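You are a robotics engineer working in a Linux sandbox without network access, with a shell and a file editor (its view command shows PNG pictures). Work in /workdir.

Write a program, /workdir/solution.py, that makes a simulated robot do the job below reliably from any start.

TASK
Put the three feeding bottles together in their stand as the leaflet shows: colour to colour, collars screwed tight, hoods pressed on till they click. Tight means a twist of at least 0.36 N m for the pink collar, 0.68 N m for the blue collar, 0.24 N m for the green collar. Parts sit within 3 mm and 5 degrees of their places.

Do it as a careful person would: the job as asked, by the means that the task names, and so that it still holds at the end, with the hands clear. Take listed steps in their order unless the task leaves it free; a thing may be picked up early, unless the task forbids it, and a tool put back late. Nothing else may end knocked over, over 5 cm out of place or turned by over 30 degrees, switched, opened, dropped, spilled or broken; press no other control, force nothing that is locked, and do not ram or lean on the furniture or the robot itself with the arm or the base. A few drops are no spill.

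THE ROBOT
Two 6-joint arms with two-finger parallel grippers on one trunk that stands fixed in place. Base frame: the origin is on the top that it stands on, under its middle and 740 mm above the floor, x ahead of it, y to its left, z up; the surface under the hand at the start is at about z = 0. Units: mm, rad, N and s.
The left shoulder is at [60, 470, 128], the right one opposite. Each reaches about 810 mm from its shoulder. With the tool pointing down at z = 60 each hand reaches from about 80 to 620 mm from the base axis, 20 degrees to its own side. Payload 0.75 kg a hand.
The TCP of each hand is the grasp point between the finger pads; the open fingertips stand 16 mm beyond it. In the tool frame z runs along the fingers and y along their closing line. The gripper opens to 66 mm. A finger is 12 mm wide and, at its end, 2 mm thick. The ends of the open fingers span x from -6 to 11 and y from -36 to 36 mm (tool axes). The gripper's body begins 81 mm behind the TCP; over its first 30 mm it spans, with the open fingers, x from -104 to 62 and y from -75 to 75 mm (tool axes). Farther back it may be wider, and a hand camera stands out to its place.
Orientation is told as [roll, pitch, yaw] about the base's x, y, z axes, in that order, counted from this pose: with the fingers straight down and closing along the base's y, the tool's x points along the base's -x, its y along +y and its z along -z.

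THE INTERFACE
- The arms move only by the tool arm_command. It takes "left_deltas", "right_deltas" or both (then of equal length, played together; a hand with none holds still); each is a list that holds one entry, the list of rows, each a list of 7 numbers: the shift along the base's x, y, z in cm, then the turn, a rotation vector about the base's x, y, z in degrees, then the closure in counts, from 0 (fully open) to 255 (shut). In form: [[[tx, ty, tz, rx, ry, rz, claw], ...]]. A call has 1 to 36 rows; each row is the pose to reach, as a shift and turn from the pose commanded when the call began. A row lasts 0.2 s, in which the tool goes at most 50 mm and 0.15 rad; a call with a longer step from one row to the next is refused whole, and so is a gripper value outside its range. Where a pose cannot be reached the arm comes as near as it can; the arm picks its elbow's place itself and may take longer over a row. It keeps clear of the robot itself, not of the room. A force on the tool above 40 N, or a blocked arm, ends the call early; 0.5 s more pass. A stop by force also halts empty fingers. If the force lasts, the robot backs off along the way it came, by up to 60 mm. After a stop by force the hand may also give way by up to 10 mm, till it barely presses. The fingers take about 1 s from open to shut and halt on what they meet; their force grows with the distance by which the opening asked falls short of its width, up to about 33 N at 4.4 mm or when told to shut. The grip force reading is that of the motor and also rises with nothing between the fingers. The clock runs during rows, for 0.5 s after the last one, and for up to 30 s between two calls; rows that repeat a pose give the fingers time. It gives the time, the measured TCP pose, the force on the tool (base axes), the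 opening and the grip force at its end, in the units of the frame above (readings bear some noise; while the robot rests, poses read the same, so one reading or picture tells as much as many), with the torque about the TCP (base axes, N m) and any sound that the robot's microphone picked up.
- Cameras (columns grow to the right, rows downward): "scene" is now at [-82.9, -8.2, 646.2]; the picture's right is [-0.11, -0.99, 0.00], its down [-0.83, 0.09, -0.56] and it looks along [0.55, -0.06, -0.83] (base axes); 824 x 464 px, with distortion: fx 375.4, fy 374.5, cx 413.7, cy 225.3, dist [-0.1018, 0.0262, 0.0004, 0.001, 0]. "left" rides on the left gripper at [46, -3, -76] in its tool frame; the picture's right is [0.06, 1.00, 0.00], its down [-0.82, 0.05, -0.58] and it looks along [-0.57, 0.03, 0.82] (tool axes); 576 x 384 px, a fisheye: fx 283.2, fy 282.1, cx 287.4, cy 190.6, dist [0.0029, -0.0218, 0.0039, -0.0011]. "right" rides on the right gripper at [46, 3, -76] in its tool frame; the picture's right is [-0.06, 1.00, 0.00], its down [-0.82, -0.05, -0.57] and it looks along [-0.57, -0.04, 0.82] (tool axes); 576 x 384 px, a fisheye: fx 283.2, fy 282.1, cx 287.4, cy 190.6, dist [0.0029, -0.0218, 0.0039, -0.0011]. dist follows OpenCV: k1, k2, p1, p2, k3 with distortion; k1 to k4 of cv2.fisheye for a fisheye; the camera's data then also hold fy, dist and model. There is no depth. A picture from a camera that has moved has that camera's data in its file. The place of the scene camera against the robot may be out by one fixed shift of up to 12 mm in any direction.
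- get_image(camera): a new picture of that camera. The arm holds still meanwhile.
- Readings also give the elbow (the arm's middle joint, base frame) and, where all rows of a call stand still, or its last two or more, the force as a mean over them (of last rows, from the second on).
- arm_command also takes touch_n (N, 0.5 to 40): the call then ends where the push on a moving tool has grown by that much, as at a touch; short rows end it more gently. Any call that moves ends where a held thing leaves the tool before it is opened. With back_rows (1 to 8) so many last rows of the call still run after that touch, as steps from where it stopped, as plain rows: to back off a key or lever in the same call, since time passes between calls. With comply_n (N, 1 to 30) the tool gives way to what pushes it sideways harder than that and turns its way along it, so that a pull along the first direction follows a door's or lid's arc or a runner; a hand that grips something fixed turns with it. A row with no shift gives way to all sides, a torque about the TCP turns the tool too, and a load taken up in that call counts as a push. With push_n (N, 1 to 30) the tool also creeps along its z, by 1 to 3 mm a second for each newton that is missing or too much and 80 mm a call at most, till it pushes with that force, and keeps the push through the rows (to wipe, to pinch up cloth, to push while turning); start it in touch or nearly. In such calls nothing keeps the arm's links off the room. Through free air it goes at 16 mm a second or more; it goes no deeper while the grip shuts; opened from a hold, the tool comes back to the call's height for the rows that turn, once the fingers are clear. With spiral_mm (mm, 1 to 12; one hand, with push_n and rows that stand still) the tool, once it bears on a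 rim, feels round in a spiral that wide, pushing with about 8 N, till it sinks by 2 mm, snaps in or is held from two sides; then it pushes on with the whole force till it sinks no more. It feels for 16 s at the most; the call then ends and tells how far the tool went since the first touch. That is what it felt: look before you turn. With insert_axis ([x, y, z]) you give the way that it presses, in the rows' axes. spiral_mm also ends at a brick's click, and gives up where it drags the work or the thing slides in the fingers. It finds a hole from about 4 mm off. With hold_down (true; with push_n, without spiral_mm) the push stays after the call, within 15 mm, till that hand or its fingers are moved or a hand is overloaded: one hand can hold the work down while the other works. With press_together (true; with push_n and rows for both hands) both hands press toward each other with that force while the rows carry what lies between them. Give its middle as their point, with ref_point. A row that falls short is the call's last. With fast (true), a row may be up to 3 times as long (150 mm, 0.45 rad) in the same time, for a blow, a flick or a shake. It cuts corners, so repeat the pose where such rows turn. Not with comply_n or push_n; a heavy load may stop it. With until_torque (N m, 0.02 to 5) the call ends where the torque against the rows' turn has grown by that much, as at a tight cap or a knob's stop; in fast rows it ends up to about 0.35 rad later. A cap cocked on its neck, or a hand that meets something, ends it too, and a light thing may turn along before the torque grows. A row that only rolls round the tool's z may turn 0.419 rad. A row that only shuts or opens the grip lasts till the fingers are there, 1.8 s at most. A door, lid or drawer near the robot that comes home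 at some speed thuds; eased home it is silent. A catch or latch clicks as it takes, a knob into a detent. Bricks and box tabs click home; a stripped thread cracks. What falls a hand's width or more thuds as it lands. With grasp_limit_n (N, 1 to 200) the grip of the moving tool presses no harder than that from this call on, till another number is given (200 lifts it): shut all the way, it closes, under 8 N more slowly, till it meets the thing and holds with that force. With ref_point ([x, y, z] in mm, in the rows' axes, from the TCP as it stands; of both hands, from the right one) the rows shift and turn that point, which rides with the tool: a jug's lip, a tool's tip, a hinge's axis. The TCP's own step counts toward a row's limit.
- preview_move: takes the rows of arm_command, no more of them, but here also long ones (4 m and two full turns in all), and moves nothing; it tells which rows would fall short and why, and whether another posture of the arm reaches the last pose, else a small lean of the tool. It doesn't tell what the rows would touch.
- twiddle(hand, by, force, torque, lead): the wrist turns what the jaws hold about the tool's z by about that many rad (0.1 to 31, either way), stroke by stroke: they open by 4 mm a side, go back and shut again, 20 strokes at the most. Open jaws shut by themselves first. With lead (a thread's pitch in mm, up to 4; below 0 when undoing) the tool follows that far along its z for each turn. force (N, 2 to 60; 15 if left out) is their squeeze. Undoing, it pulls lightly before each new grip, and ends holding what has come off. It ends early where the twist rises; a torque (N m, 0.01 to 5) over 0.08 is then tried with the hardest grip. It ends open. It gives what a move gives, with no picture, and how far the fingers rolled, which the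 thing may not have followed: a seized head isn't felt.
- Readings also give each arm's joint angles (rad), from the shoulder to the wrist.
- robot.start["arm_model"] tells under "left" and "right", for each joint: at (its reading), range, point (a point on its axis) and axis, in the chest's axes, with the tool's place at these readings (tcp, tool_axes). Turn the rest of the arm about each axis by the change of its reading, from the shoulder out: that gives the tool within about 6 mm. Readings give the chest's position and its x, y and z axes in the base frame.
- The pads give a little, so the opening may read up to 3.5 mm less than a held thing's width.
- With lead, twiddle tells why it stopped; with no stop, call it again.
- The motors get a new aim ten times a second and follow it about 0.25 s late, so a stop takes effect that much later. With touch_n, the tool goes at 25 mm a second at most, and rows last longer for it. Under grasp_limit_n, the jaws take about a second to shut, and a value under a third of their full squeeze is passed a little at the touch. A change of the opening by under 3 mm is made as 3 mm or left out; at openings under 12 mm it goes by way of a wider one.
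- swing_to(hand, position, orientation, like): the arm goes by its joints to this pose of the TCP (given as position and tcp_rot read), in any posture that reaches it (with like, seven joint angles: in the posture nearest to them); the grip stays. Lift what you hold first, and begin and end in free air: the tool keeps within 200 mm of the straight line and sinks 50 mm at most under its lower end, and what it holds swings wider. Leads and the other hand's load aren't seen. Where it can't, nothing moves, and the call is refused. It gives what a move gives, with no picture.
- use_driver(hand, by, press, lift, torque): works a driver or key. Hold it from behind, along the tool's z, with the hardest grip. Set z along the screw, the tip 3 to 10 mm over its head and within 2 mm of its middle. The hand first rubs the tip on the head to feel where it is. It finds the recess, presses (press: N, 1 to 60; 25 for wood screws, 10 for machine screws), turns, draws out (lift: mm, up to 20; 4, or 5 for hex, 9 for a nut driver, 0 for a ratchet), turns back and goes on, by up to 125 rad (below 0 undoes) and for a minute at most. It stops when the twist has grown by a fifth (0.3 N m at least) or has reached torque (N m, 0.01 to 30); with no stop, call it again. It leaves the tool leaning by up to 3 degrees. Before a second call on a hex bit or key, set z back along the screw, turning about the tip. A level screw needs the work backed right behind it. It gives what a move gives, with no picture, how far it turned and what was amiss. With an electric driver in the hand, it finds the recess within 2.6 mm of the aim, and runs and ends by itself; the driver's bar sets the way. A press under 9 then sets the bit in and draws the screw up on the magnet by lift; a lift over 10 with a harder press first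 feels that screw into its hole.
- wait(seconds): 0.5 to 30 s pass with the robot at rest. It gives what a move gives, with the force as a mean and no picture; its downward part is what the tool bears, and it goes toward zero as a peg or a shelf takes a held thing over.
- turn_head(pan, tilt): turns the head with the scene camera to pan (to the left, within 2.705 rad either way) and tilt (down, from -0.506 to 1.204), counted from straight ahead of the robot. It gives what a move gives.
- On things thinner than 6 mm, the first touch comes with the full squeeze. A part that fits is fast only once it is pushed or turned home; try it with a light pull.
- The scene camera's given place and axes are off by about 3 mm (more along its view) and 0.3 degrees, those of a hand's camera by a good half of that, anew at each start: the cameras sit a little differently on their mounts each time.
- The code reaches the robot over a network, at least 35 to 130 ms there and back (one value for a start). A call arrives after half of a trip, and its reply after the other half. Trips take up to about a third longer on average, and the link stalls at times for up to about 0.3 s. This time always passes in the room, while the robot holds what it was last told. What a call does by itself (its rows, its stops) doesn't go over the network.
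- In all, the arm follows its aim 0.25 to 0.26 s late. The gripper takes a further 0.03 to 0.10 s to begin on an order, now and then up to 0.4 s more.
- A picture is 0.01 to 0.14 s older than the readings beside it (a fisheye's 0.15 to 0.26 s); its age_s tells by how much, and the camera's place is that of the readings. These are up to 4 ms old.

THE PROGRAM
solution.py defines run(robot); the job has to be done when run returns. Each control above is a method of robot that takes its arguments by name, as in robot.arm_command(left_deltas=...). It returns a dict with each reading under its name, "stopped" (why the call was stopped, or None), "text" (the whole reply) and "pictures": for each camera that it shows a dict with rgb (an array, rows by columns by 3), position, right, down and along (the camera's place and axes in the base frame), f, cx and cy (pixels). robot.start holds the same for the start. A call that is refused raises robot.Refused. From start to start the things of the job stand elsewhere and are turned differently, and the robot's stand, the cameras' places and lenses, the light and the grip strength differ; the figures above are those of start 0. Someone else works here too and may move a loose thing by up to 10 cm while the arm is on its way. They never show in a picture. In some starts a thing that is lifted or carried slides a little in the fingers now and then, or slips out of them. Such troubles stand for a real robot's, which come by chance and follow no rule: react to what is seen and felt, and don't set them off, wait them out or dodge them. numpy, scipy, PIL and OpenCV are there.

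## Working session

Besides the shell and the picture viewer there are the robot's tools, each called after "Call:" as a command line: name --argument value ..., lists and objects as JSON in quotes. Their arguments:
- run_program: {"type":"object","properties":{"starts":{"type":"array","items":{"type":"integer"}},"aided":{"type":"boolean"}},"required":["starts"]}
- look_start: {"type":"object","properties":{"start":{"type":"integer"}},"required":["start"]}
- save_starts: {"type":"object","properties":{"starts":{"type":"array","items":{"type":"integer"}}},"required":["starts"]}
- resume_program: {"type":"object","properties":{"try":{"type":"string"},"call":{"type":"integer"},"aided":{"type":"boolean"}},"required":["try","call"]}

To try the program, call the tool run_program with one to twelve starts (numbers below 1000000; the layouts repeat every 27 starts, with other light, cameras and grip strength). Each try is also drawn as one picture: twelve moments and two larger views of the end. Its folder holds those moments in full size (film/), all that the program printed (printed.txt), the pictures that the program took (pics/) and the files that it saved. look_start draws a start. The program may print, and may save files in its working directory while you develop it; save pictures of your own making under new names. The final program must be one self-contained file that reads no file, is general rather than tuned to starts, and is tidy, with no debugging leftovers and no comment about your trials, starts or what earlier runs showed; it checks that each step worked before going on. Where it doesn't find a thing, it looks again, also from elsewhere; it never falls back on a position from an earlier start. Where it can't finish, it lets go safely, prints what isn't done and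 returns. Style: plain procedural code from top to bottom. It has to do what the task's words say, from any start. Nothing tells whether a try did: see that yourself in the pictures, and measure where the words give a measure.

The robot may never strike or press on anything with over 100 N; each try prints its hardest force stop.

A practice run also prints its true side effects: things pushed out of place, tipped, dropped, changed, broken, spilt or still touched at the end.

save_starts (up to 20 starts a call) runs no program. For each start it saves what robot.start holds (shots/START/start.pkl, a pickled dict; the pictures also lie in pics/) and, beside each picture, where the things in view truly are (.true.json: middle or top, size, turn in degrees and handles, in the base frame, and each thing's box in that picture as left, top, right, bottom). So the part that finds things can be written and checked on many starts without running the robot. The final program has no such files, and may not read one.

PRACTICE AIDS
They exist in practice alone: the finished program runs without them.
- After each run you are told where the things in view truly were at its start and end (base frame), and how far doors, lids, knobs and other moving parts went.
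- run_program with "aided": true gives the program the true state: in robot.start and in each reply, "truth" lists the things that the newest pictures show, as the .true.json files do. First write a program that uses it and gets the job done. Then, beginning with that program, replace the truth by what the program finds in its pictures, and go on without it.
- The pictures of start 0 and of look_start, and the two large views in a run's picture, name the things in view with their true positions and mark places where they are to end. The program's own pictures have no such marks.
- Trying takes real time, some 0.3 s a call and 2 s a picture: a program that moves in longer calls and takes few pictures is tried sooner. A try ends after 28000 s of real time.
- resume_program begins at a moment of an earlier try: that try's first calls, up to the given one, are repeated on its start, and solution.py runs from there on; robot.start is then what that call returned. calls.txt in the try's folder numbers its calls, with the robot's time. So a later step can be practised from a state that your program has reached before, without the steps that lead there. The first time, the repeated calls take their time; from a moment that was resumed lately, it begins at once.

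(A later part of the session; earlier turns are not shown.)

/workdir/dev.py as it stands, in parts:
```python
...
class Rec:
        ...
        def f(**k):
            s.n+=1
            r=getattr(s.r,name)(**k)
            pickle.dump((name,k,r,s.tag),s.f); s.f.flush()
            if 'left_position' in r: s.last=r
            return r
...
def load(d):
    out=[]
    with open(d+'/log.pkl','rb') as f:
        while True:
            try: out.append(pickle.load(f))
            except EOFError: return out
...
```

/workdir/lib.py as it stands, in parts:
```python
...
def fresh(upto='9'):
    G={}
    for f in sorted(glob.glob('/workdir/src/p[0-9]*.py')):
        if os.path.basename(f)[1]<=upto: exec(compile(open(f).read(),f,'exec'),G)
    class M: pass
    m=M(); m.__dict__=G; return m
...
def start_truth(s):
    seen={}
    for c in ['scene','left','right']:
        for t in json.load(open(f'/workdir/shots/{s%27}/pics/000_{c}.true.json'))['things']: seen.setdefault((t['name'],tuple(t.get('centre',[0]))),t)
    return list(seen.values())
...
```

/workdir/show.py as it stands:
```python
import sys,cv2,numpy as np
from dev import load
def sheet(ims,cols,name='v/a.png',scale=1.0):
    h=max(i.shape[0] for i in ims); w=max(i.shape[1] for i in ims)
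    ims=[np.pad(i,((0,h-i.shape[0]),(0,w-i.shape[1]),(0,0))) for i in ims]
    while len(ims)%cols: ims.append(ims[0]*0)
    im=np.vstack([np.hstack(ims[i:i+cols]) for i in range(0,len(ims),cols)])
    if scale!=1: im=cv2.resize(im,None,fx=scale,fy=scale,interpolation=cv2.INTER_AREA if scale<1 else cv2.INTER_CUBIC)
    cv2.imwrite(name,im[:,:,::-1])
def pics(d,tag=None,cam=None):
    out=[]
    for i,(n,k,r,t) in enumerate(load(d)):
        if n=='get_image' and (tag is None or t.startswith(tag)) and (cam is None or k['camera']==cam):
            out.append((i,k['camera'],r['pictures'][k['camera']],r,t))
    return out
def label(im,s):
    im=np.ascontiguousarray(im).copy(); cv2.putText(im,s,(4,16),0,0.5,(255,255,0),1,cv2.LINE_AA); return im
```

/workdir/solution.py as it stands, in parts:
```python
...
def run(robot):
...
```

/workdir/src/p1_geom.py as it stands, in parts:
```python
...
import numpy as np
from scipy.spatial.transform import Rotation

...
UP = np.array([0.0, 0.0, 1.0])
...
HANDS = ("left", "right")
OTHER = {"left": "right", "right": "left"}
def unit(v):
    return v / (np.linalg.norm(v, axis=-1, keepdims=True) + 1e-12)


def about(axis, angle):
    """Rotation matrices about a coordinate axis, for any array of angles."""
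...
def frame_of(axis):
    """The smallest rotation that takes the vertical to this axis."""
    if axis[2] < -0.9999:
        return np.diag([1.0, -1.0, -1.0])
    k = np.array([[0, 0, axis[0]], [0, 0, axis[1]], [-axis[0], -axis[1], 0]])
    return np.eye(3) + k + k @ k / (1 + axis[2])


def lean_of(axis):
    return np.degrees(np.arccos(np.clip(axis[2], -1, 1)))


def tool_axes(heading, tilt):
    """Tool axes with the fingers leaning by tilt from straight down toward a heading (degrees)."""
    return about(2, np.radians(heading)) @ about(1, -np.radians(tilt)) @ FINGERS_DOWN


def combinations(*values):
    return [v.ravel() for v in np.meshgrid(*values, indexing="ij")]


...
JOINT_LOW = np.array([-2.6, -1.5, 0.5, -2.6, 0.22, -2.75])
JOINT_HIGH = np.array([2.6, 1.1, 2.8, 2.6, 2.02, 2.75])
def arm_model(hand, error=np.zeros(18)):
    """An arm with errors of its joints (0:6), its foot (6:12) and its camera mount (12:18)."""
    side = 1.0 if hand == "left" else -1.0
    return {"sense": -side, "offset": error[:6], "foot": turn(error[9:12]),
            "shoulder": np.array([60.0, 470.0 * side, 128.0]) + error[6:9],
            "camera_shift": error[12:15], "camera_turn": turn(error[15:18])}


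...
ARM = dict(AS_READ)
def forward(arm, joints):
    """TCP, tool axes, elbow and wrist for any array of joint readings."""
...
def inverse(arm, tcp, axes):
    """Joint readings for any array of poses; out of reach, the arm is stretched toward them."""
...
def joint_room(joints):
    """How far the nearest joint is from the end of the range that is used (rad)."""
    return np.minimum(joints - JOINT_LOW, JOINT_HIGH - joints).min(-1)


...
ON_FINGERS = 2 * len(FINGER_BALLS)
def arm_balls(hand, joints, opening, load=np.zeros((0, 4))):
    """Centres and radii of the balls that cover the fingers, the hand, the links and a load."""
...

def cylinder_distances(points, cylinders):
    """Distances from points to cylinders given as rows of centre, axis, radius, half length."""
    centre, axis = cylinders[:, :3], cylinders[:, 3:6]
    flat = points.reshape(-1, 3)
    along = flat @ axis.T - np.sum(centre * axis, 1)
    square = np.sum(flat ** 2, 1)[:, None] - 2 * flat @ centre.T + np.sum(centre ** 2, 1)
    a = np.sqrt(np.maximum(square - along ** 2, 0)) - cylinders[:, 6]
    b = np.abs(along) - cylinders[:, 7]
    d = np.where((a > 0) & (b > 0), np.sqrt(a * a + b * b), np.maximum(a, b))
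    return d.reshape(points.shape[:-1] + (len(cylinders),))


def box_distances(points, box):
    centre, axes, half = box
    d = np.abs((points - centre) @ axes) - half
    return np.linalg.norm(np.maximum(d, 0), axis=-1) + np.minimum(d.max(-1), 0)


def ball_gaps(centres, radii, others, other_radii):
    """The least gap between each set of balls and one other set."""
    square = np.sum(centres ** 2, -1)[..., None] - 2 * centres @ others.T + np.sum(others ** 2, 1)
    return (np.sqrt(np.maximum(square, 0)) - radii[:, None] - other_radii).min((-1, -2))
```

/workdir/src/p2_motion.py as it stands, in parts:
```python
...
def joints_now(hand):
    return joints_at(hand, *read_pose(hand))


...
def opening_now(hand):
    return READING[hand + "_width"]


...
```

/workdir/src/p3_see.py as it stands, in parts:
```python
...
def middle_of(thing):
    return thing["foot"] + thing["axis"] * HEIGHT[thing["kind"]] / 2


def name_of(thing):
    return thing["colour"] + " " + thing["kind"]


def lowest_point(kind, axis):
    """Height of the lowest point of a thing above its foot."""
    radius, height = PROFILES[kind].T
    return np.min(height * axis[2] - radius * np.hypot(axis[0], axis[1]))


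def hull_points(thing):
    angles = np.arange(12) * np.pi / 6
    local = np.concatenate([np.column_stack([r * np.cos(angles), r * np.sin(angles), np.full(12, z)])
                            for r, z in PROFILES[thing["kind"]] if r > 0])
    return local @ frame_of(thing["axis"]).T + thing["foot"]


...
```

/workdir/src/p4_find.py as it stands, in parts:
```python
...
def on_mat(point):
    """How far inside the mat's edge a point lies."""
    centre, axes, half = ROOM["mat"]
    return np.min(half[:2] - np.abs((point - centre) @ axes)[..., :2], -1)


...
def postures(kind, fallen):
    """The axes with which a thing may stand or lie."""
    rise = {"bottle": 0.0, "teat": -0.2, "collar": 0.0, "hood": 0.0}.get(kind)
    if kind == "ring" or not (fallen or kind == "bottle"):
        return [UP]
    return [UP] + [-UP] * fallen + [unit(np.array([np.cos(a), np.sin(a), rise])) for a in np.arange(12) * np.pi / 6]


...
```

```bash
cd /workdir; cat > /tmp/q.py <<'E'
import sys; sys.path.insert(0,'/workdir')
from dev import load
import glob
seen=set()
for d in sorted(glob.glob('runs/01[0-6]*')):
    try: L=load(d)
    except Exception as e: continue
    for n,k,r,t in L:
        if r.get('stopped') and r['stopped'][:25] not in seen: seen.add(r['stopped'][:25]); print(d,n,{a:b for a,b in k.items() if 'deltas' not in a},repr(r['stopped']))
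        if r.get('heard'): print(d,'heard',repr(r['heard']))
L=load('runs/016_start12'); print(L[3][2].keys())
for n,k,r,t in L:
    if n=='get_image': print(r['truth'][0]); print(r['pictures'][k['camera']].keys()); break
E
python3 /tmp/q.py; cat runs/013_start12/out.txt | cut -c1-200 | head -40; cat runs/018_start0/out.txt | tail -20 | cut -c1-200
```

```text
runs/013_start12 arm_command {} 'stopped in row 10 (left hand): the force on the tool passed its limit at 42 N (the readings are from after the stop); the commanded pose is now the measured one'
runs/014_start12 heard 'snap'
dict_keys(['stopped', 'text', 'clock', 'left_position', 'left_tcp_rot', 'left_force', 'left_ft_torque', 'left_width', 'left_grip_force', 'left_joint angles', 'left_elbow', 'right_position', 'right_tcp_rot', 'right_force', 'right_ft_torque', 'right_width', 'right_grip_force', 'right_joint angles', 'right_elbow', "left joints allow a turn about the tool's z of", 'chest position', 'chest axes', 'head pan, tilt', 'truth', 'pictures'])
{'name': 'bottle stand', 'centre': [471.0, -18.0, 24.0], 'size': [260.0, 90.0, 32.0], 'yaw': 90.0, 'tilt': 0, 'foot_top_z': [8.0, 40.0]}
dict_keys(['position', 'right', 'down', 'along', 'f', 'cx', 'cy', 'fy', 'dist', 'model', 'age_s', 'rgb'])
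188  left gp [471.8 -17.  139.2] F [3.6, -7.0, 1.5] T [0.22, 0.21, 0.85] w 54.3 33.5
188  right gp [470.9 -19.8  70.8] F [-1.0, 0.8, 0.9] T [-0.04, 0.05, -0.69] w 52.4 31.8
189  left gp [470.8 -17.7 139. ] F [-6.8, 10.8, 0.3] T [-0.26, 0.17, -0.88] w 54.3 33.0
189  right gp [470.4 -19.4  70.5] F [-0.3, -1.9, 1.1] T [0.39, 0.11, 0.83] w 52.4 31.4
[472. -18. 141.]
   ! 200 stopped in row 10 (left hand): the force on the tool passed its limit at 42 N (the readings are from after the stop); the commanded pose is now the measured one ['stops so far: 1, the hardest
0 None [array([2.7, 0.8, 0.9]), array([ 1.2, -2. ,  3.3])]
1 None [array([ 0.4,  0.8, -0.7]), array([ 1.9, -0.1, -1.5])]
2 None [array([ 0.6,  0.1, -0.4]), array([-0.3, -0.2, -1.1])]
3 None [array([ 0.7,  0.7, -0.3]), array([ 2.1,  1.4, -0.3])]
4 None [array([ 0.6, -1. , -0.5]), array([-1.1,  0.7, -0.4])]
5 None [array([ 0.5,  0.4, -1.5]), array([-1.2, -0.3, -1.9])]
6 None [array([ 1.9, -1.8, -0.3]), array([-0. , -2. , -2.4])]
7 None [array([-0.3, -1.6, -0.8]), array([ 2.6,  1.7, -0.7])]
8 None [array([ 0.1, -0.2, -0.2]), array([ 1. ,  0.6, -0.4])]
glide [-0.7 -1.9  0.8] [array([-0.2,  1.4,  1.1]), array([ 0.4, -0.1,  0.1]), array([-1.5,  0.6, -0.5])] then [-1.3  0.2 -4. ]
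glide [ 0.  -1.3 -0.9] [array([0.3, 2. , 1.5]), array([ 0.9, -0.9,  1. ]), array([ 0.6, -0.3,  0.9])] then [-2.7 -1.2 -1.3]
```

```bash
cd /workdir; cat runs/016_start12/solution.py; cat runs/011_start12/solution.py; cat runs/011_start12/out.txt | cut -c1-150 | head -50; cat runs/014_start12/out.txt | cut -c1-170 | head -40
```

```text
import sys; sys.path.insert(0,'/workdir')
from exp import *
def run(robot):
    quiet()
    r=resume(robot,12,'st2.pkl')
    h='left'; g='right'; c=np.array([471.5,-18,140.]); az=azim(h,[467.3,-20.3,140])
    def at(a,dz=0):
        R=tool(az+d(a),d(30)); return tcp(c+[0,0,dz],R),R
    def rep(tag,pic=True):
        p,R=now(r,h); T={t['name']:t for t in snap(r,h)['truth']}; C,B=T['blue collar'],T['blue feeding bottle']
        print(r.n,tag,'az %.1f'%(np.degrees(np.arctan2(-R[0,1],R[1,1])-az)),'z %.1f'%(p+R@GP)[2],'Fz',r.last['left_force'][2],'Tz',r.last['left_ft_torque'][2],r.last['right_ft_torque'][2],'rel',(C['yaw']-B['yaw']+180)%360-180,'bot',B['yaw'],B['tilt'],C['tilt'],C['centre'][2]-B['centre'][2],'teat',[t['yaw'] for t in [T.get('latex teat',{'yaw':0})]])
        return abs(r.last['right_ft_torque'][2])
    W=lambda z:np.array([0,0,-z,0,0,0.])*1e-3
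    follow(r,h,[at(x) for x in (15,12.5)]); rep('tight')
    for f in (8,15,22): follow(r,h,[at(12.3)],force=W(f)); rep('press %d'%f)
    a=12.5
    for k in range(2):
        while a>-32:
            follow(r,h,[at(a-4),at(a-8)],force=W(22)); a-=8
            if rep('turn %d'%a)>0.7: break
        else:
            follow(r,h,[at(a)]); rep('unpressed'); grip(r,h,0); follow(r,h,[at(x) for x in np.arange(a,31,7)]+[at(30)]); a=30; grip(r,h,255); rep('regrip'); continue
        break
    follow(r,h,[at(a)]); rep('unpressed')
    for s in (-4,-4,4,4,4,4,4):
        a+=s; follow(r,h,[at(a)]); rep('free %d'%a)
    grip(r,h,0); grip(r,g,0)
import sys; sys.path.insert(0,'/workdir')
from exp import *
def run(robot):
    quiet()
    r=resume(robot,12,'st1.pkl')
    h='left'; c=np.array([467.3,-20.3,145.5]); az=azim(h,c)
    g='right'; G=np.array([467.3,-20.3,72]); Rg=tool(d(38),d(78))
    straight(r,h,tcp(c,now(r,h)[1]))
    swing(r,g,tcp(G,Rg)-Rg[:,2]*90+[0,0,190],Rg,claw=0); straight(r,g,tcp(G,Rg)-Rg[:,2]*70,Rg); settle(r,g,tcp(G,Rg)-Rg[:,2]*70,Rg,tol=1.5,n=2)
    straight(r,g,tcp(G,Rg),Rg,step=10); settle(r,g,tcp(G,Rg),Rg,tol=1.2,n=3); grip(r,g,255); state(r,g,'hold'); snap(r,g); snap(r,'scene')
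    def at(a,dz=0):
        R=tool(az+d(a),d(30)); return tcp(c+[0,0,dz],R),R
    a0=0; done=False
    for k in range(14):
        for a in np.arange(a0-17.5,-36,-17.5):
            follow(r,h,[at(x) for x in np.linspace(a+17.5,a,5)[1:]],force=np.array([0,0,-4,0,0,0.])*1e-3)
            print(r.n,a,'z %.1f'%(now(r,h)[0]+now(r,h)[1]@GP)[2],'Fz',r.last['left_force'][2],'Tz',r.last['left_ft_torque'][2],r.last['right_ft_torque'][2],end=' | ')
            if r.last['left_ft_torque'][2]>0.3: done=True; break
        x=snap(r,h); print('\n     ',[(t['centre'][2],t['yaw'],t['tilt']) for t in x['truth'] if t['name'] in('blue collar','blue feeding bottle')])
        if done: break
        c[2]=[t['centre'][2] for t in x['truth'] if t['name']=='blue collar'][0]-1
        grip(r,h,0); follow(r,h,[at(x) for x in np.linspace(-35,35,13)[1:]]); a0=35
        grip(r,h,255)
    print(a,c); keep(r,'st2.pkl'); snap(r,'scene')
   settle [0.9]
   settle [2.6, 0.4]
97 hold right gp [466.8 -18.9  72.2] F [-3.0, -2.9, 1.9] T [-0.05, 0.13, 0.05] w 52.9 32.7
100 -17.5 z 145.6 Fz 4.5 Tz 0.13 -0.07 | 101 -35.0 z 145.6 Fz 9.3 Tz 0.07 -0.04 | 
      [(81.0, 13.0, 0), (147.0, 55.0, 0)]
106 17.5 z 143.2 Fz 4.5 Tz 0.12 -0.08 | 107 0.0 z 143.1 Fz 3.2 Tz 0.15 -0.13 | 108 -17.5 z 143.2 Fz 3.6 Tz 0.12 0.04 | 109 -35.0 z 142.9 Fz 3.8 Tz 0.1
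      [(80.0, 12.0, 0), (146.0, -15.0, 0)]
114 17.5 z 142.3 Fz 5.5 Tz 0.12 -0.06 | 115 0.0 z 142.5 Fz 3.9 Tz 0.16 -0.04 | 116 -17.5 z 142.1 Fz 3.0 Tz 0.12 -0.09 | 117 -35.0 z 141.9 Fz 2.7 Tz 0.
      [(80.0, 12.0, 0), (145.0, -86.0, 0)]
122 17.5 z 141.5 Fz 5.7 Tz 0.12 -0.05 | 123 0.0 z 141.3 Fz 2.8 Tz 0.16 -0.11 | 124 -17.5 z 141.4 Fz 3.5 Tz 0.11 -0.09 | 125 -35.0 z 141.3 Fz 3.4 Tz 0.
      [(80.0, 12.0, 0), (145.0, -158.0, 0)]
130 17.5 z 141.2 Fz 4.9 Tz 0.11 -0.06 | 131 0.0 z 141.1 Fz 4.1 Tz 0.13 -0.11 | 132 -17.5 z 140.9 Fz 1.5 Tz 0.13 -0.04 | 133 -35.0 z 140.9 Fz 3.4 Tz 0.
      [(81.0, 12.0, 0), (144.0, 132.0, 0)]
138 17.5 z 140.7 Fz 5.0 Tz 0.11 -0.07 | 139 0.0 z 140.6 Fz 4.0 Tz 0.13 -0.1 | 140 -17.5 z 140.4 Fz 3.3 Tz 0.14 -0.06 | 141 -35.0 z 140.2 Fz 2.2 Tz 0.1
      [(81.0, 12.0, 0), (144.0, 60.0, 0)]
146 17.5 z 140.8 Fz 5.4 Tz 0.17 -0.02 | 147 0.0 z 140.6 Fz 1.1 Tz 0.09 -0.12 | 148 -17.5 z 140.3 Fz 2.4 Tz 0.11 -0.09 | 149 -35.0 z 140.3 Fz 3.1 Tz 0.
      [(80.0, 11.0, 0), (143.0, -9.0, 0)]
154 17.5 z 139.7 Fz 4.0 Tz 0.16 -0.09 | 155 0.0 z 139.7 Fz 3.9 Tz 0.15 -0.09 | 156 -17.5 z 139.8 Fz 3.1 Tz 0.14 -0.13 | 157 -35.0 z 139.5 Fz 3.4 Tz 0.
      [(80.0, 11.0, 0), (143.0, -79.0, 0)]
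162 17.5 z 140.2 Fz 5.5 Tz 0.12 -0.1 | 163 0.0 z 140.1 Fz 4.9 Tz 0.1 -0.08 | 164 -17.5 z 140.1 Fz 3.8 Tz 0.11 -0.04 | 165 -35.0 z 140.2 Fz 3.2 Tz 0.2 
      [(80.0, 11.0, 0), (142.0, -149.0, 0)]
170 17.5 z 139.7 Fz 4.8 Tz 0.13 -0.02 | 171 0.0 z 139.6 Fz 5.0 Tz 0.16 -0.09 | 172 -17.5 z 139.5 Fz 2.7 Tz 0.11 0.01 | 173 -35.0 z 139.4 Fz 4.0 Tz 0.1
      [(81.0, 11.0, 0), (141.0, 141.0, 0)]
178 17.5 z 139.1 Fz 3.1 Tz 0.16 -0.11 | 179 0.0 z 138.7 Fz 4.5 Tz 0.12 -0.13 | 180 -17.5 z 139.0 Fz 2.2 Tz 0.13 -0.04 | 181 -35.0 z 138.6 Fz 3.2 Tz 0.
      [(81.0, 11.0, 0), (141.0, 70.0, 0)]
186 17.5 z 138.9 Fz 4.2 Tz 0.34 -0.19 | 
      [(81.0, 10.0, 1), (141.0, 53.0, 1)]
17.5 [467.3 -20.3 140. ]
188  left gp [472.  -17.  139.1] F [3.9, -7.2, 2.3] T [0.23, 0.21, 0.77] w 54.3 33.5
188  right gp [470.9 -19.9  70.7] F [-0.6, 0.8, 0.4] T [0.0, 0.03, -0.62] w 52.4 31.8
[472. -19. 141.]
   settle [2.6, 1.3, 1.8, 1.2, 0.9, 0.6]
207 gripped left gp [490.7 287.8  22.1] F [0.7, -0.8, -0.4] T [-0.02, 0.07, 0.03] w 52.9 12.3
209 lifted left gp [486.2 309.2 218.6] F [-0.9, -0.3, -3.4] T [-0.05, -0.12, -0.04] w 52.9 12.4
   settle [2.8, 1.6, 1.1, 1.0, 0.9, 2.7, 1.9]
   truth [('blue hood', [472.0, -20.0, 223.0], 99.0, 1)]
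   settle [1.6, 3.1, 1.4, 2.0, 2.9, 2.7, 1.3]
   truth [('blue hood', [472.0, -19.0, 184.0], 98.0, 0)]
229 down 28 left gp [473.1 -20.3 170.5] F [7.4, -7.2, 2.3] T [0.07, 0.06, -0.04] w 52.9 15.9
   truth [('blue hood', [473.0, -20.0, 181.0], 98.0, 0)]
231 down 24 left gp [473.1 -20.5 165.6] F [6.8, -7.8, 1.6] T [0.08, 0.07, -0.05] w 52.9 16.0
   truth [('blue hood', [473.0, -20.0, 176.0], 98.0, 0)]
233 down 21 left gp [473.1 -20.5 165.3] F [6.3, -7.7, 4.6] T [0.1, 0.09, -0.03] w 52.9 15.9
   truth [('blue hood', [473.0, -20.0, 176.0], 98.0, 0)]
235 down 18 left gp [473.1 -20.6 165.2] F [6.4, -6.9, 5.1] T [0.12, 0.12, -0.08] w 52.9 16.3
   truth [('blue hood', [473.0, -20.0, 176.0], 98.0, 1)]
kept 236
237 press 4 left gp [471.2 -18.6 159.6] F [0.0, 1.3, 7.5] T [-0.15, -0.08, -0.04] w 52.9 16.7
   truth [('bottle stand', [471.0, -18.0, 24.0], 90.0, 0), ('blue hood', [471.0, -18.0, 171.0], 98.0, 0)]
239 press 8 left gp [471.3 -18.7 159.5] F [-1.1, 2.1, 11.3] T [-0.07, -0.04, -0.08] w 52.9 16.5
   truth [('bottle stand', [471.0, -18.0, 24.0], 90.0, 0), ('blue hood', [471.0, -18.0, 170.0], 98.0, 0)]
241 press 12 left gp [471.1 -18.5 159.4] F [-2.2, 3.6, 11.5] T [-0.18, -0.15, -0.04] w 52.9 16.2
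   truth [('bottle stand', [471.0, -18.0, 24.0], 90.0, 0), ('blue hood', [471.0, -18.0, 170.0], 98.0, 0)]
243 press 16 left gp [469.6 -16.8 159.7] F [4.6, -3.9, 14.5] T [-0.14, -0.3, -0.02] w 52.9 16.2
   truth [('bottle stand', [471.0, -18.0, 24.0], 90.0, 0), ('blue hood', [469.0, -16.0, 171.0], 98.0, 1)]
245 press 20 left gp [468.7 -16.7 159.2] F [-3.1, 5.3, 19.9] T [-0.2, -0.19, -0.03] w 52.9 15.8
   truth [('bottle stand', [471.0, -18.0, 24.0], 90.0, 0), ('blue hood', [468.0, -16.0, 171.0], 98.0, 1)]
   ! 247 None ['heard: snap']
247 press 25 left gp [468.4 -15.  154.9] F [3.9, -2.8, 28.0] T [0.19, -0.3, -0.01] w 53.2 16.6
   truth [('bottle stand', [471.0, -18.0, 24.0], 90.0, 0), ('blue hood', [469.0, -16.0, 170.0], 97.0, 1)]
249 press 30 left gp [468.6 -14.7 154.9] F [1.5, 1.1, 27.7] T [-0.03, -0.52, 0.03] w 53.2 16.6
   truth [('bottle stand', [471.0, -18.0, 24.0], 90.0, 0), ('blue hood', [469.0, -16.0, 170.0], 97.0, 1)]
```

```bash
cd /workdir; df -h . | tail -1; cat > src/p5_plan.py <<'E'


# ---------------------------------------------------------------- planning

PARTS = ("bottle", "teat", "collar", "hood")    # in the leaflet's order
GRIP_POINT = np.array([3.0, 0.0, 8.0])          # the middle of the pads, in tool axes
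APPROACH = 70                                   # how far a hand comes and goes along its fingers
GRIP_HEIGHT = {"ring": 17, "bottle": 86, "teat": 20.5, "collar": 11, "hood": 15}
OPENING = {"ring": 22, "bottle": 66, "teat": 46, "collar": 66, "hood": 66}
LIFT = {"ring": 80, "bottle": 52, "teat": 45, "collar": 62, "hood": 55}
SEAT = {"bottle": 0, "teat": 119, "collar": 117.5, "hood": 128}     # above the ring's foot
THREAD_DEPTH, THREAD_TURN = 6, 760              # mm and degrees from laid on to tight

# Cylinders (radius, from, to) that cover a thing at rest; circles of balls (spread, height, radius) in the hand.
BULK = {"ring": [(32, 0, 22), (50, -10, 0)], "bottle": [(27, 0, 104), (20.5, 104, 125)],
        "teat": [(20.2, 0, 9), (14.6, 9, 27), (6, 27, 46)], "collar": [(27.5, 0, 23)],
        "hood": [(27, 0, 36), (21, 36, 48.5)]}
LOAD = {"ring": [(28, 6, 24)], "bottle": [(13, 13, 15), (0, 42, 29), (0, 76, 29), (0, 106, 24)],
        "teat": [(10, 7, 11), (0, 32, 15)], "collar": [(14, 11.5, 14)], "hood": [(13, 13, 15), (0, 26, 26)]}
NO_LOAD = np.zeros((0, 4))
HELD = {hand: [] for hand in HANDS}     # what a hand carries: each thing, with its foot and axis in tool axes
CHANCE = np.random.default_rng(1)


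def without(things, some):
    return [t for t in things if not any(t is s for s in some)]


def rings():
    return sorted((t for t in THINGS if t["kind"] == "ring"), key=lambda t: COLOURS.index(t["colour"]))


def stack_of(colour, things=THINGS):
    """The parts that are seated over a ring, from the bottom up."""
    return sorted((t for t in things if t["ring"] == colour), key=lambda t: PARTS.index(t["kind"]))


def carried():
    return [thing for hand in HANDS for thing, _, _ in HELD[hand]]


def loose_parts():
    return without([t for t in THINGS if t["kind"] != "ring" and not t["ring"]], carried())


def seat_of(kind, ring):
    """A part as it sits in its place over a ring."""
    return {"kind": kind, "colour": "latex" if kind == "teat" else ring["colour"],
            "foot": ring["foot"] + SEAT[kind] * UP, "axis": UP, "ring": ring["colour"]}


def filled(stand):
    """The stand with bottles, teats and collars in it."""
    return stand + [seat_of(kind, ring) for ring in stand for kind in PARTS[:3]]


def obstacles(things):
    rows = [[*(t["foot"] + t["axis"] * (low + high) / 2), *t["axis"], radius, (high - low) / 2]
            for t in things for radius, low, high in BULK[t["kind"]]]
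    return np.array(rows + ROOM["cloth"]).reshape(-1, 8)


def load_balls(hand):
    rows = [[*(foot + frame_of(axis) @ [spread * np.cos(a), spread * np.sin(a), height]), radius]
            for thing, foot, axis in HELD[hand] for spread, height, radius in LOAD[thing["kind"]]
            for a in np.arange(6 if spread else 1) * np.pi / 3]
    return np.array(rows).reshape(-1, 4)


def clearance(centres, radii, things, floor_weight):
    """The least gap between each set of balls and the things and the room."""
    gaps = cylinder_distances(centres, obstacles(things)).min(-1, initial=999)
    for box in ("leaflet", "easel"):
        gaps = np.minimum(gaps, box_distances(centres, ROOM[box]) - 6)
    floor = np.minimum(centres[..., 2], box_distances(centres, ROOM["mat"]))
    return np.minimum(gaps - radii, floor_weight * (floor - radii)).min(-1)


def rate_grips(hand, tcp, axes, opening, lift, things, touched):
    """How well a hand can come to each of some poses and lift from there; 0 where it can't."""
    back = APPROACH * axes[..., 2]
    stations = [tcp, tcp - back / 2, tcp - back] + [tcp + share * lift * UP for share in (0.5, 1) if lift]
    joints = inverse(ARM[hand], np.array(stations), axes)
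    room = joint_room(joints).min(0)
    merit = np.zeros(len(tcp))
    for part in np.array_split(np.flatnonzero(room > 0), 1 + np.sum(room > 0) // 60):
        centres, radii = arm_balls(hand, joints[:, part], opening)
        gap = np.minimum(clearance(centres, radii, without(things, touched), 3),
                         clearance(centres[..., ON_FINGERS:, :], radii[ON_FINGERS:], touched, 3)).min(0)
        merit[part] = (gap > 2) * (12 * np.log1p(np.clip(gap, 0, 22) / 4) + 25 * np.minimum(room[part], 0.3))
    return merit


def rate_at(hand, place, tcp, axes, things):
    """Rates grips on a part at this place, where the fingers may come near it and the parts under it."""
    touched = [place] + (stack_of(place["ring"], things) if place["ring"] else [])
    return rate_grips(hand, tcp, axes, OPENING[place["kind"]], LIFT[place["kind"]], things, touched)


TILTS, HEADINGS = np.arange(-22.5, 151, 7.5), np.arange(0, 360, 7.5)
GRIPS = tool_axes(*combinations(TILTS, HEADINGS)[::-1])     # relative to an upright part


def grip_tcp(thing, axes):
    return thing["foot"] + thing["axis"] * GRIP_HEIGHT[thing["kind"]] - axes @ GRIP_POINT


def grip_table(hand, place, things):
    """The rating of each grip on a part, by tilt and heading against its axis."""
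    axes = frame_of(place["axis"]) @ GRIPS
    return rate_at(hand, place, grip_tcp(place, axes), axes, things).reshape(len(TILTS), -1)


def best_link(thing, goal, things):
    """Merit, hand and tool axes of the best grip that takes a part from where it is to a goal."""
    best = 0, None, None
    for hand in HANDS:
        here = grip_table(hand, thing, things)
        if here.any():
            a, b = here.max(1), grip_table(hand, goal, without(things, [thing])).max(1)
            merit = a * b / (a + b + 1e-9) * (1 - np.abs(TILTS - 20) / 250)
            i = merit.argmax()
            if merit[i] > best[0]:
                best = merit[i], hand, frame_of(thing["axis"]) @ GRIPS[i * len(HEADINGS) + here[i].argmax()]
    return best


def placing_pose(hand, goal):
    """The best TCP and tool axes that bring the carried part to a goal; None if there are none."""
    thing, foot, axis = HELD[hand][0]
    axes = frame_of(goal["axis"]) @ about(2, np.radians(HEADINGS)) @ frame_of(axis).T
    merit = rate_at(hand, goal, goal["foot"] - axes @ foot, axes, without(THINGS, [thing]))
    best = axes[merit.argmax()]
    return (goal["foot"] - best @ foot, best) if merit.any() else None


def off_stand(points, stand):
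    """Level distance from the line between the outer rings."""
    a, b = stand[0]["foot"][:2], stand[2]["foot"][:2]
    along = np.clip((points[..., :2] - a) @ (b - a) / np.sum((b - a) ** 2), 0, 1)
    return np.linalg.norm(points[..., :2] - a - along[..., None] * (b - a), axis=-1)


def free_places(thing, stand, axes):
    """Places on the mat where a part can wait, with one of these axes; the roomiest and nearest first."""
    spots = np.column_stack(combinations(np.arange(330, 641, 15.0), np.arange(-450, 451, 15.0), [MAT_TOP + 20]))
    others = obstacles(without(THINGS, [thing]))
    others[:, 6] += 0.15 * others[:, 7]
    room = cylinder_distances(spots, others).min(1)
    merit = (np.minimum(room, 85) + 0.5 * np.minimum(off_stand(spots, stand), 210)
             - 0.03 * np.linalg.norm(spots - thing["foot"], axis=1) - 0.08 * np.abs(spots[:, 0] - 470))
    merit *= (on_mat(spots) > 34) & (off_stand(spots, stand) > 110) & (room > 42)
    merit *= np.linalg.norm((spots - middle_of(thing))[:, :2], axis=1) > 30
    places = []
    while merit.max() > 0 and len(places) < 10 * len(axes) ** 0.5:
        spot = spots[merit.argmax()]
        merit *= np.linalg.norm(spots - spot, axis=1) > 50
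        for axis in axes:
            foot = (spot - axis * HEIGHT[thing["kind"]] / 2) * [1, 1, 0] + (MAT_TOP - lowest_point(thing["kind"], axis)) * UP
            places.append({"kind": thing["kind"], "colour": thing["colour"], "foot": foot, "axis": axis, "ring": None})
    return places


def reaches_seat(part, stand, things):
    """Whether a part can be taken straight to a seat of its own in this stand."""
    return any(best_link(part, seat_of(part["kind"], ring), things)[0] > 4
               for ring in stand if part["colour"] in (ring["colour"], "latex"))


def waiting_place(thing, stand):
    """A place to which a part can be moved now, and from which it gets to its seat when the stand is full."""
    later = filled(stand) + without(loose_parts(), [thing])
    for axes in ([UP], postures(thing["kind"], True)[2::3]):
        for place in free_places(thing, stand, axes):
            if best_link(thing, place, THINGS)[0] > 4 and reaches_seat(place, stand, later):
                return place
    return None


def bearing(hand, point):
    x, y, _ = point - ARM[hand]["shoulder"]
    return np.degrees(np.arctan2(y, x))


def screw_plan(ring, things):
    """How one hand holds a bottle while the other turns its collar: the turner's tilt, first heading and stroke."""
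    touched = stack_of(ring["colour"], things)
    best, plan = 0, None
    for turner in HANDS:
        holder = OTHER[turner]
        tilts, headings = combinations([4, 11, 18, 25, 32], bearing(turner, ring["foot"]) + np.arange(-110, 111, 5))
        axes = tool_axes(headings, tilts)
        tcp = ring["foot"] + (SEAT["collar"] + 8) * UP - axes @ GRIP_POINT
        usable = rate_grips(turner, tcp, axes, 66, 0, things, touched) > 10
        if not usable.any():
            continue
        turning = arm_balls(turner, inverse(ARM[turner], tcp[usable], axes[usable]), 66)
        leans, ways, heights = combinations([58, 67, 76, 85], bearing(holder, ring["foot"]) + np.arange(-60, 61, 6), [46, 58, 70, 82])
        hold_axes = tool_axes(ways, leans)
        hold_tcp = ring["foot"] + heights[:, None] * UP - hold_axes @ GRIP_POINT
        merit = rate_grips(holder, hold_tcp, hold_axes, 66, 0, things, touched)
        for i in np.argsort(-merit * (1 + 0.3 * np.sin(np.arange(len(merit)) ** 2)))[:min(20, np.sum(merit > 0))]:
            free = usable.copy()
            free[usable] = ball_gaps(*turning, *arm_balls(holder, inverse(ARM[holder], hold_tcp[i], hold_axes[i]), 54)) > 10
            runs = free.reshape(5, -1).astype(int)
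            for k in range(1, runs.shape[1]):
                runs[:, k] *= runs[:, k - 1] + 1
            strokes = 5 * (runs.ravel() - 1)
            worth = (strokes >= 20) * (np.minimum(strokes, 110) + 0.01 * strokes - 0.6 * tilts + 2.5 * merit[i])
            j = worth.argmax()
            if worth[j] > best:
                stroke = min(strokes[j], 110)
                best, plan = worth[j], {"turner": turner, "tilt": tilts[j], "stroke": stroke,
                                        "first": headings[j] - (strokes[j] - stroke) / 2,
                                        "hold_axes": hold_axes[i], "hold_height": heights[i], "hold_merit": merit[i]}
    return plan


def fit_for_work(stand):
    """Whether both hands have room to work on all three bottles in a stand that stands so."""
    for ring in sorted(stand, key=lambda r: -r["foot"][0]):
        plan = screw_plan(ring, filled(stand))
        if not plan or plan["stroke"] < 55 or plan["hold_merit"] < 13:
            return False
        if not all(np.sum(grip_table(hand, seat_of("collar", ring), filled(stand)).max(1) > 10) > 2 for hand in HANDS):
            return False
    return True


def stand_places():
    """Places for the stand, lengthwise between the arms; those with the fewest parts in the way first."""
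    parts = np.array([t["foot"] + t["axis"] * HEIGHT[t["kind"]] * share for t in loose_parts() for share in (0.2, 0.8)])
    found = []
    for x, y, yaw in product(range(450, 500, 10), (-110, -85, -60, -35, 35, 60, 85, 110), range(-20, 21, 10)):
        along = about(2, np.radians(yaw))[:, 0]
        stand = [dict(ring, foot=np.array([x, y, PLATE_TOP]) + 85 * (i - 1) * along) for i, ring in enumerate(rings())]
        feet = np.array([ring["foot"] for ring in stand])
        if on_mat(feet).min() > 14 and box_distances(feet, ROOM["leaflet"]).min() > 58:
            near = off_stand(parts.reshape(-1, 2, 3), stand).min(1)
            crowding = np.sum(np.clip((115 - near) / 25, 0, 1))
            found.append((crowding + (x - 450) / 60 + abs(abs(y) - 70) / 120 + abs(yaw) / 60, stand))
    return [stand for _, stand in sorted(found, key=lambda f: f[0])]


def stand_link(goal):
    """Merit, hand and the two poses for carrying the stand to a goal by the wall of its middle ring."""
    stand = rings()
    headings, tilts, sides = combinations(np.arange(0, 360, 10), [-15, 0, 10, 20, 30], [-30, 30])
    axes = tool_axes(headings, tilts)
    tcp = grip_tcp(stand[1], axes) + sides[:, None] * axes[..., 1]
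    yaws = [np.arctan2(*(s[2]["foot"] - s[0]["foot"])[1::-1]) for s in (stand, goal)]
    best = 0, None, None, None
    for hand, half_turn in product(HANDS, (0, np.pi)):
        rotation = about(2, yaws[1] - yaws[0] + half_turn)
        end = goal[1]["foot"] + (tcp - stand[1]["foot"]) @ rotation.T, rotation @ axes
        a = rate_grips(hand, tcp, axes, OPENING["ring"], LIFT["ring"], THINGS, [stand[1]])
        b = rate_grips(hand, *end, OPENING["ring"], LIFT["ring"], loose_parts() + goal, [goal[1]])
        merit = a * b / (a + b + 1e-9) * (1 - np.abs(tilts - 10) / 100)
        i = merit.argmax()
        if merit[i] > best[0]:
            best = merit[i], hand, (tcp[i], axes[i]), (end[0][i], end[1][i])
    return best


def travel_gaps(hand, joints):
    """The room around an arm on its way, with what it carries."""
    balls = arm_balls(hand, joints, opening_now(hand) if HELD[hand] else 66, load_balls(hand))
    other = arm_balls(OTHER[hand], joints_now(OTHER[hand]), 66)
    return np.minimum(clearance(*balls, without(THINGS, carried()), 0.6), ball_gaps(*balls, *other) - 8)


def route(hand, goal):
    """Corners of a free way from the arm's joints to others; None if none is found."""
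    arm, ends = ARM[hand], np.array([joints_now(hand), goal])
    tcp, axes = forward(arm, ends)[:2]
    inward = unit((arm["shoulder"] - tcp) * [1, 1, 0])
    nodes = [inverse(arm, tcp + rise * UP + pull * inward - back * axes[..., 2], axes)
             for rise, pull, back in product((0, 40, 100, 180), (0, 60, 150), (0, 60))][1:]
    nodes.append(ends[0] + CHANCE.random((40, 6)) * (ends[1] - ends[0]) + CHANCE.normal([0, -0.35, 0, 0, 0, 0], 0.2, (40, 6)))
    nodes = np.vstack([ends, np.clip(np.vstack(nodes), JOINT_LOW, JOINT_HIGH)])
    gaps = travel_gaps(hand, nodes)
    places, turned = forward(arm, nodes)[:2]
    swings = np.arccos(np.clip((np.einsum("aij,bij->ab", turned, turned) - 1) / 2, -1, 1))
    cost = (np.hypot(np.linalg.norm(places - places[:, None], axis=2) / 42, swings / 0.13)
            + np.abs(nodes - nodes[:, None]).max(2) + 1 + np.maximum(30 - gaps, 0) / 10)
    cost[:, gaps < min(gaps[:2].min(), 14)] = np.inf
    free = set()
    for _ in range(400):
        before = dijkstra(cost, indices=0, return_predecessors=True)[1]
        if before[1] < 0:
            break
        way = [1]
        while way[0] != 0:
            way.insert(0, before[way[0]])
        for a, b in zip(way, way[1:]):
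            if (a, b) not in free:
                joints = np.linspace(nodes[a], nodes[b], int(4 * cost[a, b]))
                away = np.linalg.norm(forward(arm, joints)[0][:, None] - tcp, axis=2)
                if np.any(travel_gaps(hand, joints) < np.minimum((gaps[:2] - 2 + 0.12 * away).min(1), 16)):
                    cost[a, b] = np.inf
                    break
                free.add((a, b))
        else:
            return nodes[way]
    return None
E
sed -i 's/^from scipy.spatial.transform import Rotation/from scipy.sparse.csgraph import dijkstra\nfrom scipy.spatial.transform import Rotation/' src/p1_geom.py
cat >> lib.py <<'E'
def true_things(m,T):
    out=[]
    for t in T:
        if 'size' not in t: continue
        n=t['name'].replace('feeding ',''); c=np.array(t['centre'],float)
        if n=='bottle stand':
            d=np.array([np.cos(np.radians(t['yaw'])),np.sin(np.radians(t['yaw'])),0])
            out+=[dict(kind='ring',colour=col,foot=np.append((c+85*k*d)[:2],c[2]-6),axis=np.array([0,0,1.]),ring=None) for k,col in((-1,'pink'),(0,'blue'),(1,'green'))]
        elif n.split()[-1] in('teat','collar','hood','bottle'):
            col,kind=n.split(); a=np.radians(t['tilt'])
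            if t['tilt']>60: y=np.radians(t['yaw']); h=np.array([np.cos(y),np.sin(y),0])
            else:
                mt=[u for u in T if u['name']=='bottle mat'][0]; A=m.about(2,np.radians(mt['yaw']-90)); l=(c-mt['centre'])@A; k=int(np.argmax(np.abs(l[:2])-[150,350])); h=A[:,k]*np.sign(l[k])
            ax=h*np.sin(a)+[0,0,np.cos(a)]
            out.append(dict(kind=kind,colour=col,foot=c-ax*m.HEIGHT[kind]/2,axis=ax,ring=None))
    return out
def true_room(m,T):
    g=lambda n:[t for t in T if n in t['name']]; R={}
    mt=g('bottle mat')[0]; R['mat']=(np.array(mt['centre'][:2]+[0.]),m.about(2,np.radians(mt['yaw']-90)),np.array([150.,350,8]))
    lf=g('leaflet')[0]; c=np.array(lf['centre'][:2]+[0.]); A=m.about(2,np.radians(lf['yaw']-90))
    R['leaflet']=(c+A@[18.5,0,133],A@m.about(1,np.radians(-30)),np.array([4,212,155])); R['easel']=(c+A@[-40,0,110],A,np.array([56,212,110]))
    R['cloth']=[[*s['centre'][:2],h/2,0,0,1,r,h/2] for s in g('shirt') for r,h in ((105,30),(85,75),(62,112))]
    return R
E
cat > tp.py <<'E'
from lib import *
np.set_printoptions(precision=1,suppress=True,linewidth=200)
for s in [int(a) for a in sys.argv[1:]] or range(27):
    m=fresh('5'); T=start_truth(s); m.THINGS[:]=true_things(m,T); m.ROOM.update(true_room(m,T)); t0=time.process_time()
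    print(s,len(m.THINGS),end=' ')
    for n,st in enumerate(m.stand_places()):
        if m.fit_for_work(st): break
    else: print('NO PLACE',n); continue
    d=st[2]['foot']-st[0]['foot']; print('try',n,st[1]['foot'][:2],round(np.degrees(np.arctan2(d[1],d[0]))),'t %.1f'%(time.process_time()-t0),end=' '); t0=time.process_time()
    later=m.filled(st)+m.loose_parts()
    bl=[(t,'foot' if m.off_stand(m.hull_points(t),st).min()<58 else 'shut') for t in m.loose_parts() if m.off_stand(m.hull_points(t),st).min()<58 or not m.reaches_seat(t,st,later)]
    print('t %.1f'%(time.process_time()-t0),end=' ')
    for t,why in bl:
        p=m.waiting_place(t,st); print('|',m.name_of(t),why,m.middle_of(t)[:2],round(m.lean_of(t['axis'])),'->',None if p is None else (p['foot'][:2],round(m.lean_of(p['axis']))),end=' ')
        if p: t.update(p)
    L=m.stand_link(st); print('link %.1f'%L[0],L[1],[(p['turner'][0],int(p['tilt']),int(p['stroke']),int(p['hold_merit'])) if p else None for p in [m.screw_plan(r,m.filled(st)+[t for t in m.THINGS if t['kind']=='hood']) for r in st]],flush=True)
E
timeout 570 python3 tp.py 0 1 2 3 4 5
```

```text
/dev/vda        252G  2.5G   79G   4% /
0 15 try 0 [450.  60.] 10 t 1.4 t 6.0 | green collar shut [359. -78.] 0 -> (array([525., 255.]), 0) link 12.2 left [('l', 11, 110, 28), ('l', 18, 110, 23), ('l', 32, 80, 15)]
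1 15 try 0 [460. -60.] 0 t 1.0 t 4.7 | latex teat foot [388. -49.] 0 -> (array([ 510., -300.]), 0) link 5.1 right [('r', 11, 110, 26), ('r', 25, 110, 25), ('r', 32, 70, 19)]
2 15 try 0 [450. -85.] 20 t 1.1 t 7.3 | blue bottle shut [ 519. -469.] 90 -> (array([ 615., -330.]), 0) link 13.6 right [('r', 4, 110, 14), ('r', 11, 110, 17), ('r', 25, 60, 23)]
3 15 try 0 [450. -85.] 10 t 1.1 t 7.2 link 13.6 right [('r', 25, 110, 23), ('r', 11, 110, 23), ('r', 25, 70, 21)]
4 15 try 4 [450.  60.] -10 t 0.9 t 4.2 | pink collar foot [606.  24.] 0 -> None link 0.0 None [('l', 18, 110, 13), ('l', 25, 110, 21), ('l', 32, 55, 18)]
5 15 try 8 [ 450. -110.] 10 t 1.3 t 5.7 | green hood shut [363.  35.] 0 -> (array([600., 105.]), 0) link 12.1 right [('r', 4, 110, 24), ('r', 18, 110, 24), ('r', 32, 70, 21)]
```

```bash
cd /workdir; python3 - <<'E'
import re
s=open('src/p1_geom.py').read()
a=s.index('def cylinder_distances'); b=s.index('def box_distances')
s=s[:a]+'''def cylinder_distances(points, cylinders):
    """Distance from each point to the nearest of some cylinders: rows of centre, axis, radius, half length."""
    flat = points.reshape(-1, 3).astype(np.float32).T
    square, least = np.sum(flat ** 2, 0), np.full(flat.shape[1], 1e6, np.float32)
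    for row in cylinders.astype(np.float32):
        centre, axis = row[:3], row[3:6]
        along = axis @ flat - axis @ centre
        out = np.sqrt(np.maximum(square - (2 * centre) @ flat + centre @ centre - along ** 2, 0)) - row[6]
        least = np.minimum(least, np.maximum(out, 0) ** 2 + np.maximum(np.abs(along) - row[7], 0) ** 2)
    return np.sqrt(least).reshape(points.shape[:-1])


'''+s[b:]
open('src/p1_geom.py','w').write(s)
s=open('src/p5_plan.py').read()
s=s.replace("cylinder_distances(centres, obstacles(things)).min(-1, initial=999)","cylinder_distances(centres, obstacles(things))").replace("cylinder_distances(spots, others).min(1)","cylinder_distances(spots, others)")
a=s.index('def rate_grips'); b=s.index('def rate_at')
s=s[:a]+'''def rate_grips(hand, tcp, axes, opening, lift, things, touched):
    """How well a hand can come to each of some poses and lift from there; 0 where it can't."""
    back = APPROACH * axes[..., 2]
    stations = [tcp, tcp - back / 2, tcp - back] + [tcp + share * lift * UP for share in (0.5, 1) if lift]
    joints = inverse(ARM[hand], np.array(stations), axes)
    room, gap = joint_room(joints).min(0), np.full(len(tcp), 22.0)
    for station in joints:
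        left = (room > 0) & (gap > 2)
        if left.any():
            centres, radii = arm_balls(hand, station[left], opening)
            gap[left] = np.min([gap[left], clearance(centres, radii, without(things, touched), 3), np.min(
                cylinder_distances(centres[:, ON_FINGERS:], obstacles(touched)) - radii[ON_FINGERS:], 1)], 0)
    return (room > 0) * (gap > 2) * (12 * np.log1p(np.maximum(gap, 0) / 4) + 25 * np.clip(room, 0, 0.3))


'''+s[b:]
open('src/p5_plan.py','w').write(s)
E
cat > /tmp/q.py <<'E'
import sys; sys.path.insert(0,'/workdir')
from lib import *
import cProfile,pstats
np.set_printoptions(precision=1,suppress=True,linewidth=200)
m=fresh('5'); T=start_truth(4); m.THINGS[:]=true_things(m,T); m.ROOM.update(true_room(m,T))
for t in m.THINGS: print(m.name_of(t),m.middle_of(t))
t=[t for t in m.THINGS if m.name_of(t)=='pink collar'][0]
for h in m.HANDS: print(h,m.grip_table(h,t,m.THINGS).max(1))
st=m.stand_places()[4]
for p in m.free_places(t,st,[m.UP]): print(p['foot'],m.best_link(t,p,m.THINGS)[:2],m.reaches_seat(p,st,m.filled(st)+m.without(m.loose_parts(),[t])))
cProfile.run("[m.reaches_seat(t,st,m.filled(st)+m.loose_parts()) for t in m.loose_parts()]",'/tmp/p.out'); pstats.Stats('/tmp/p.out').sort_stats('tottime').print_stats(8)
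E
python3 /tmp/q.py 2>&1 | cut -c1-170
```

```text
pink ring [ 467. -205.   29.]
blue ring [ 467. -120.   29.]
green ring [467. -35.  29.]
pink bottle [444. 156.  71.]
latex teat [ 602. -360.   31.]
blue bottle [ 377. -463.   71.]
latex teat [ 571. -233.   31.]
green bottle [ 618. -111.   71.]
latex teat [ 670. -190.   26.]
pink collar [606.  24.  20.]
pink hood [ 494. -418.   32.]
blue collar [659. 175.  18.]
blue hood [543. 228.  32.]
green collar [ 359. -222.   20.]
green hood [367. -43.  32.]
left [ 0.   0.   0.   0.   0.   0.   0.   0.  17.8 20.7 21.2 16.5  0.   0.   0.   0.   0.   0.   0.   0.   0.   0.   0.   0. ]
right [0. 0. 0. 0. 0. 0. 0. 0. 0. 0. 0. 0. 0. 0. 0. 0. 0. 0. 0. 0. 0. 0. 0. 0.]
[ 405. -330.    8.] (0, None) True
[ 525. -315.    8.] (0, None) True
[ 465. -330.    8.] (0, None) True
[ 555. -165.    8.] (0, None) True
[ 585. -435.    8.] (0, None) True
[ 420. -390.    8.] (0, None) True
[ 615. -285.    8.] (0, None) True
[585. 165.   8.] (0, None) True
[615. -30.   8.] (np.float64(5.874216679152482), 'left') False
Mon Dec 28 20:43:06 2026    /tmp/p.out

         37582 function calls (34378 primitive calls) in 0.764 seconds

   Ordered by: internal time
   List reduced from 91 to 8 due to restriction <8>

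   ncalls  tottime  percall  cumtime  percall filename:lineno(function)
      248    0.296    0.001    0.326    0.001 /workdir/src/p1_geom.py:153(cylinder_distances)
     1700    0.199    0.000    0.199    0.000 {method 'reduce' of 'numpy.ufunc' objects}
      372    0.057    0.000    0.226    0.001 /workdir/src/p1_geom.py:165(box_distances)
       36    0.046    0.001    0.075    0.002 /workdir/src/p1_geom.py:95(inverse)
      248    0.032    0.000    0.036    0.000 /workdir/src/p5_plan.py:57(obstacles)
      816    0.030    0.000    0.032    0.000 /workdir/src/p1_geom.py:25(about)
      124    0.020    0.000    0.045    0.000 /workdir/src/p1_geom.py:139(arm_balls)
```

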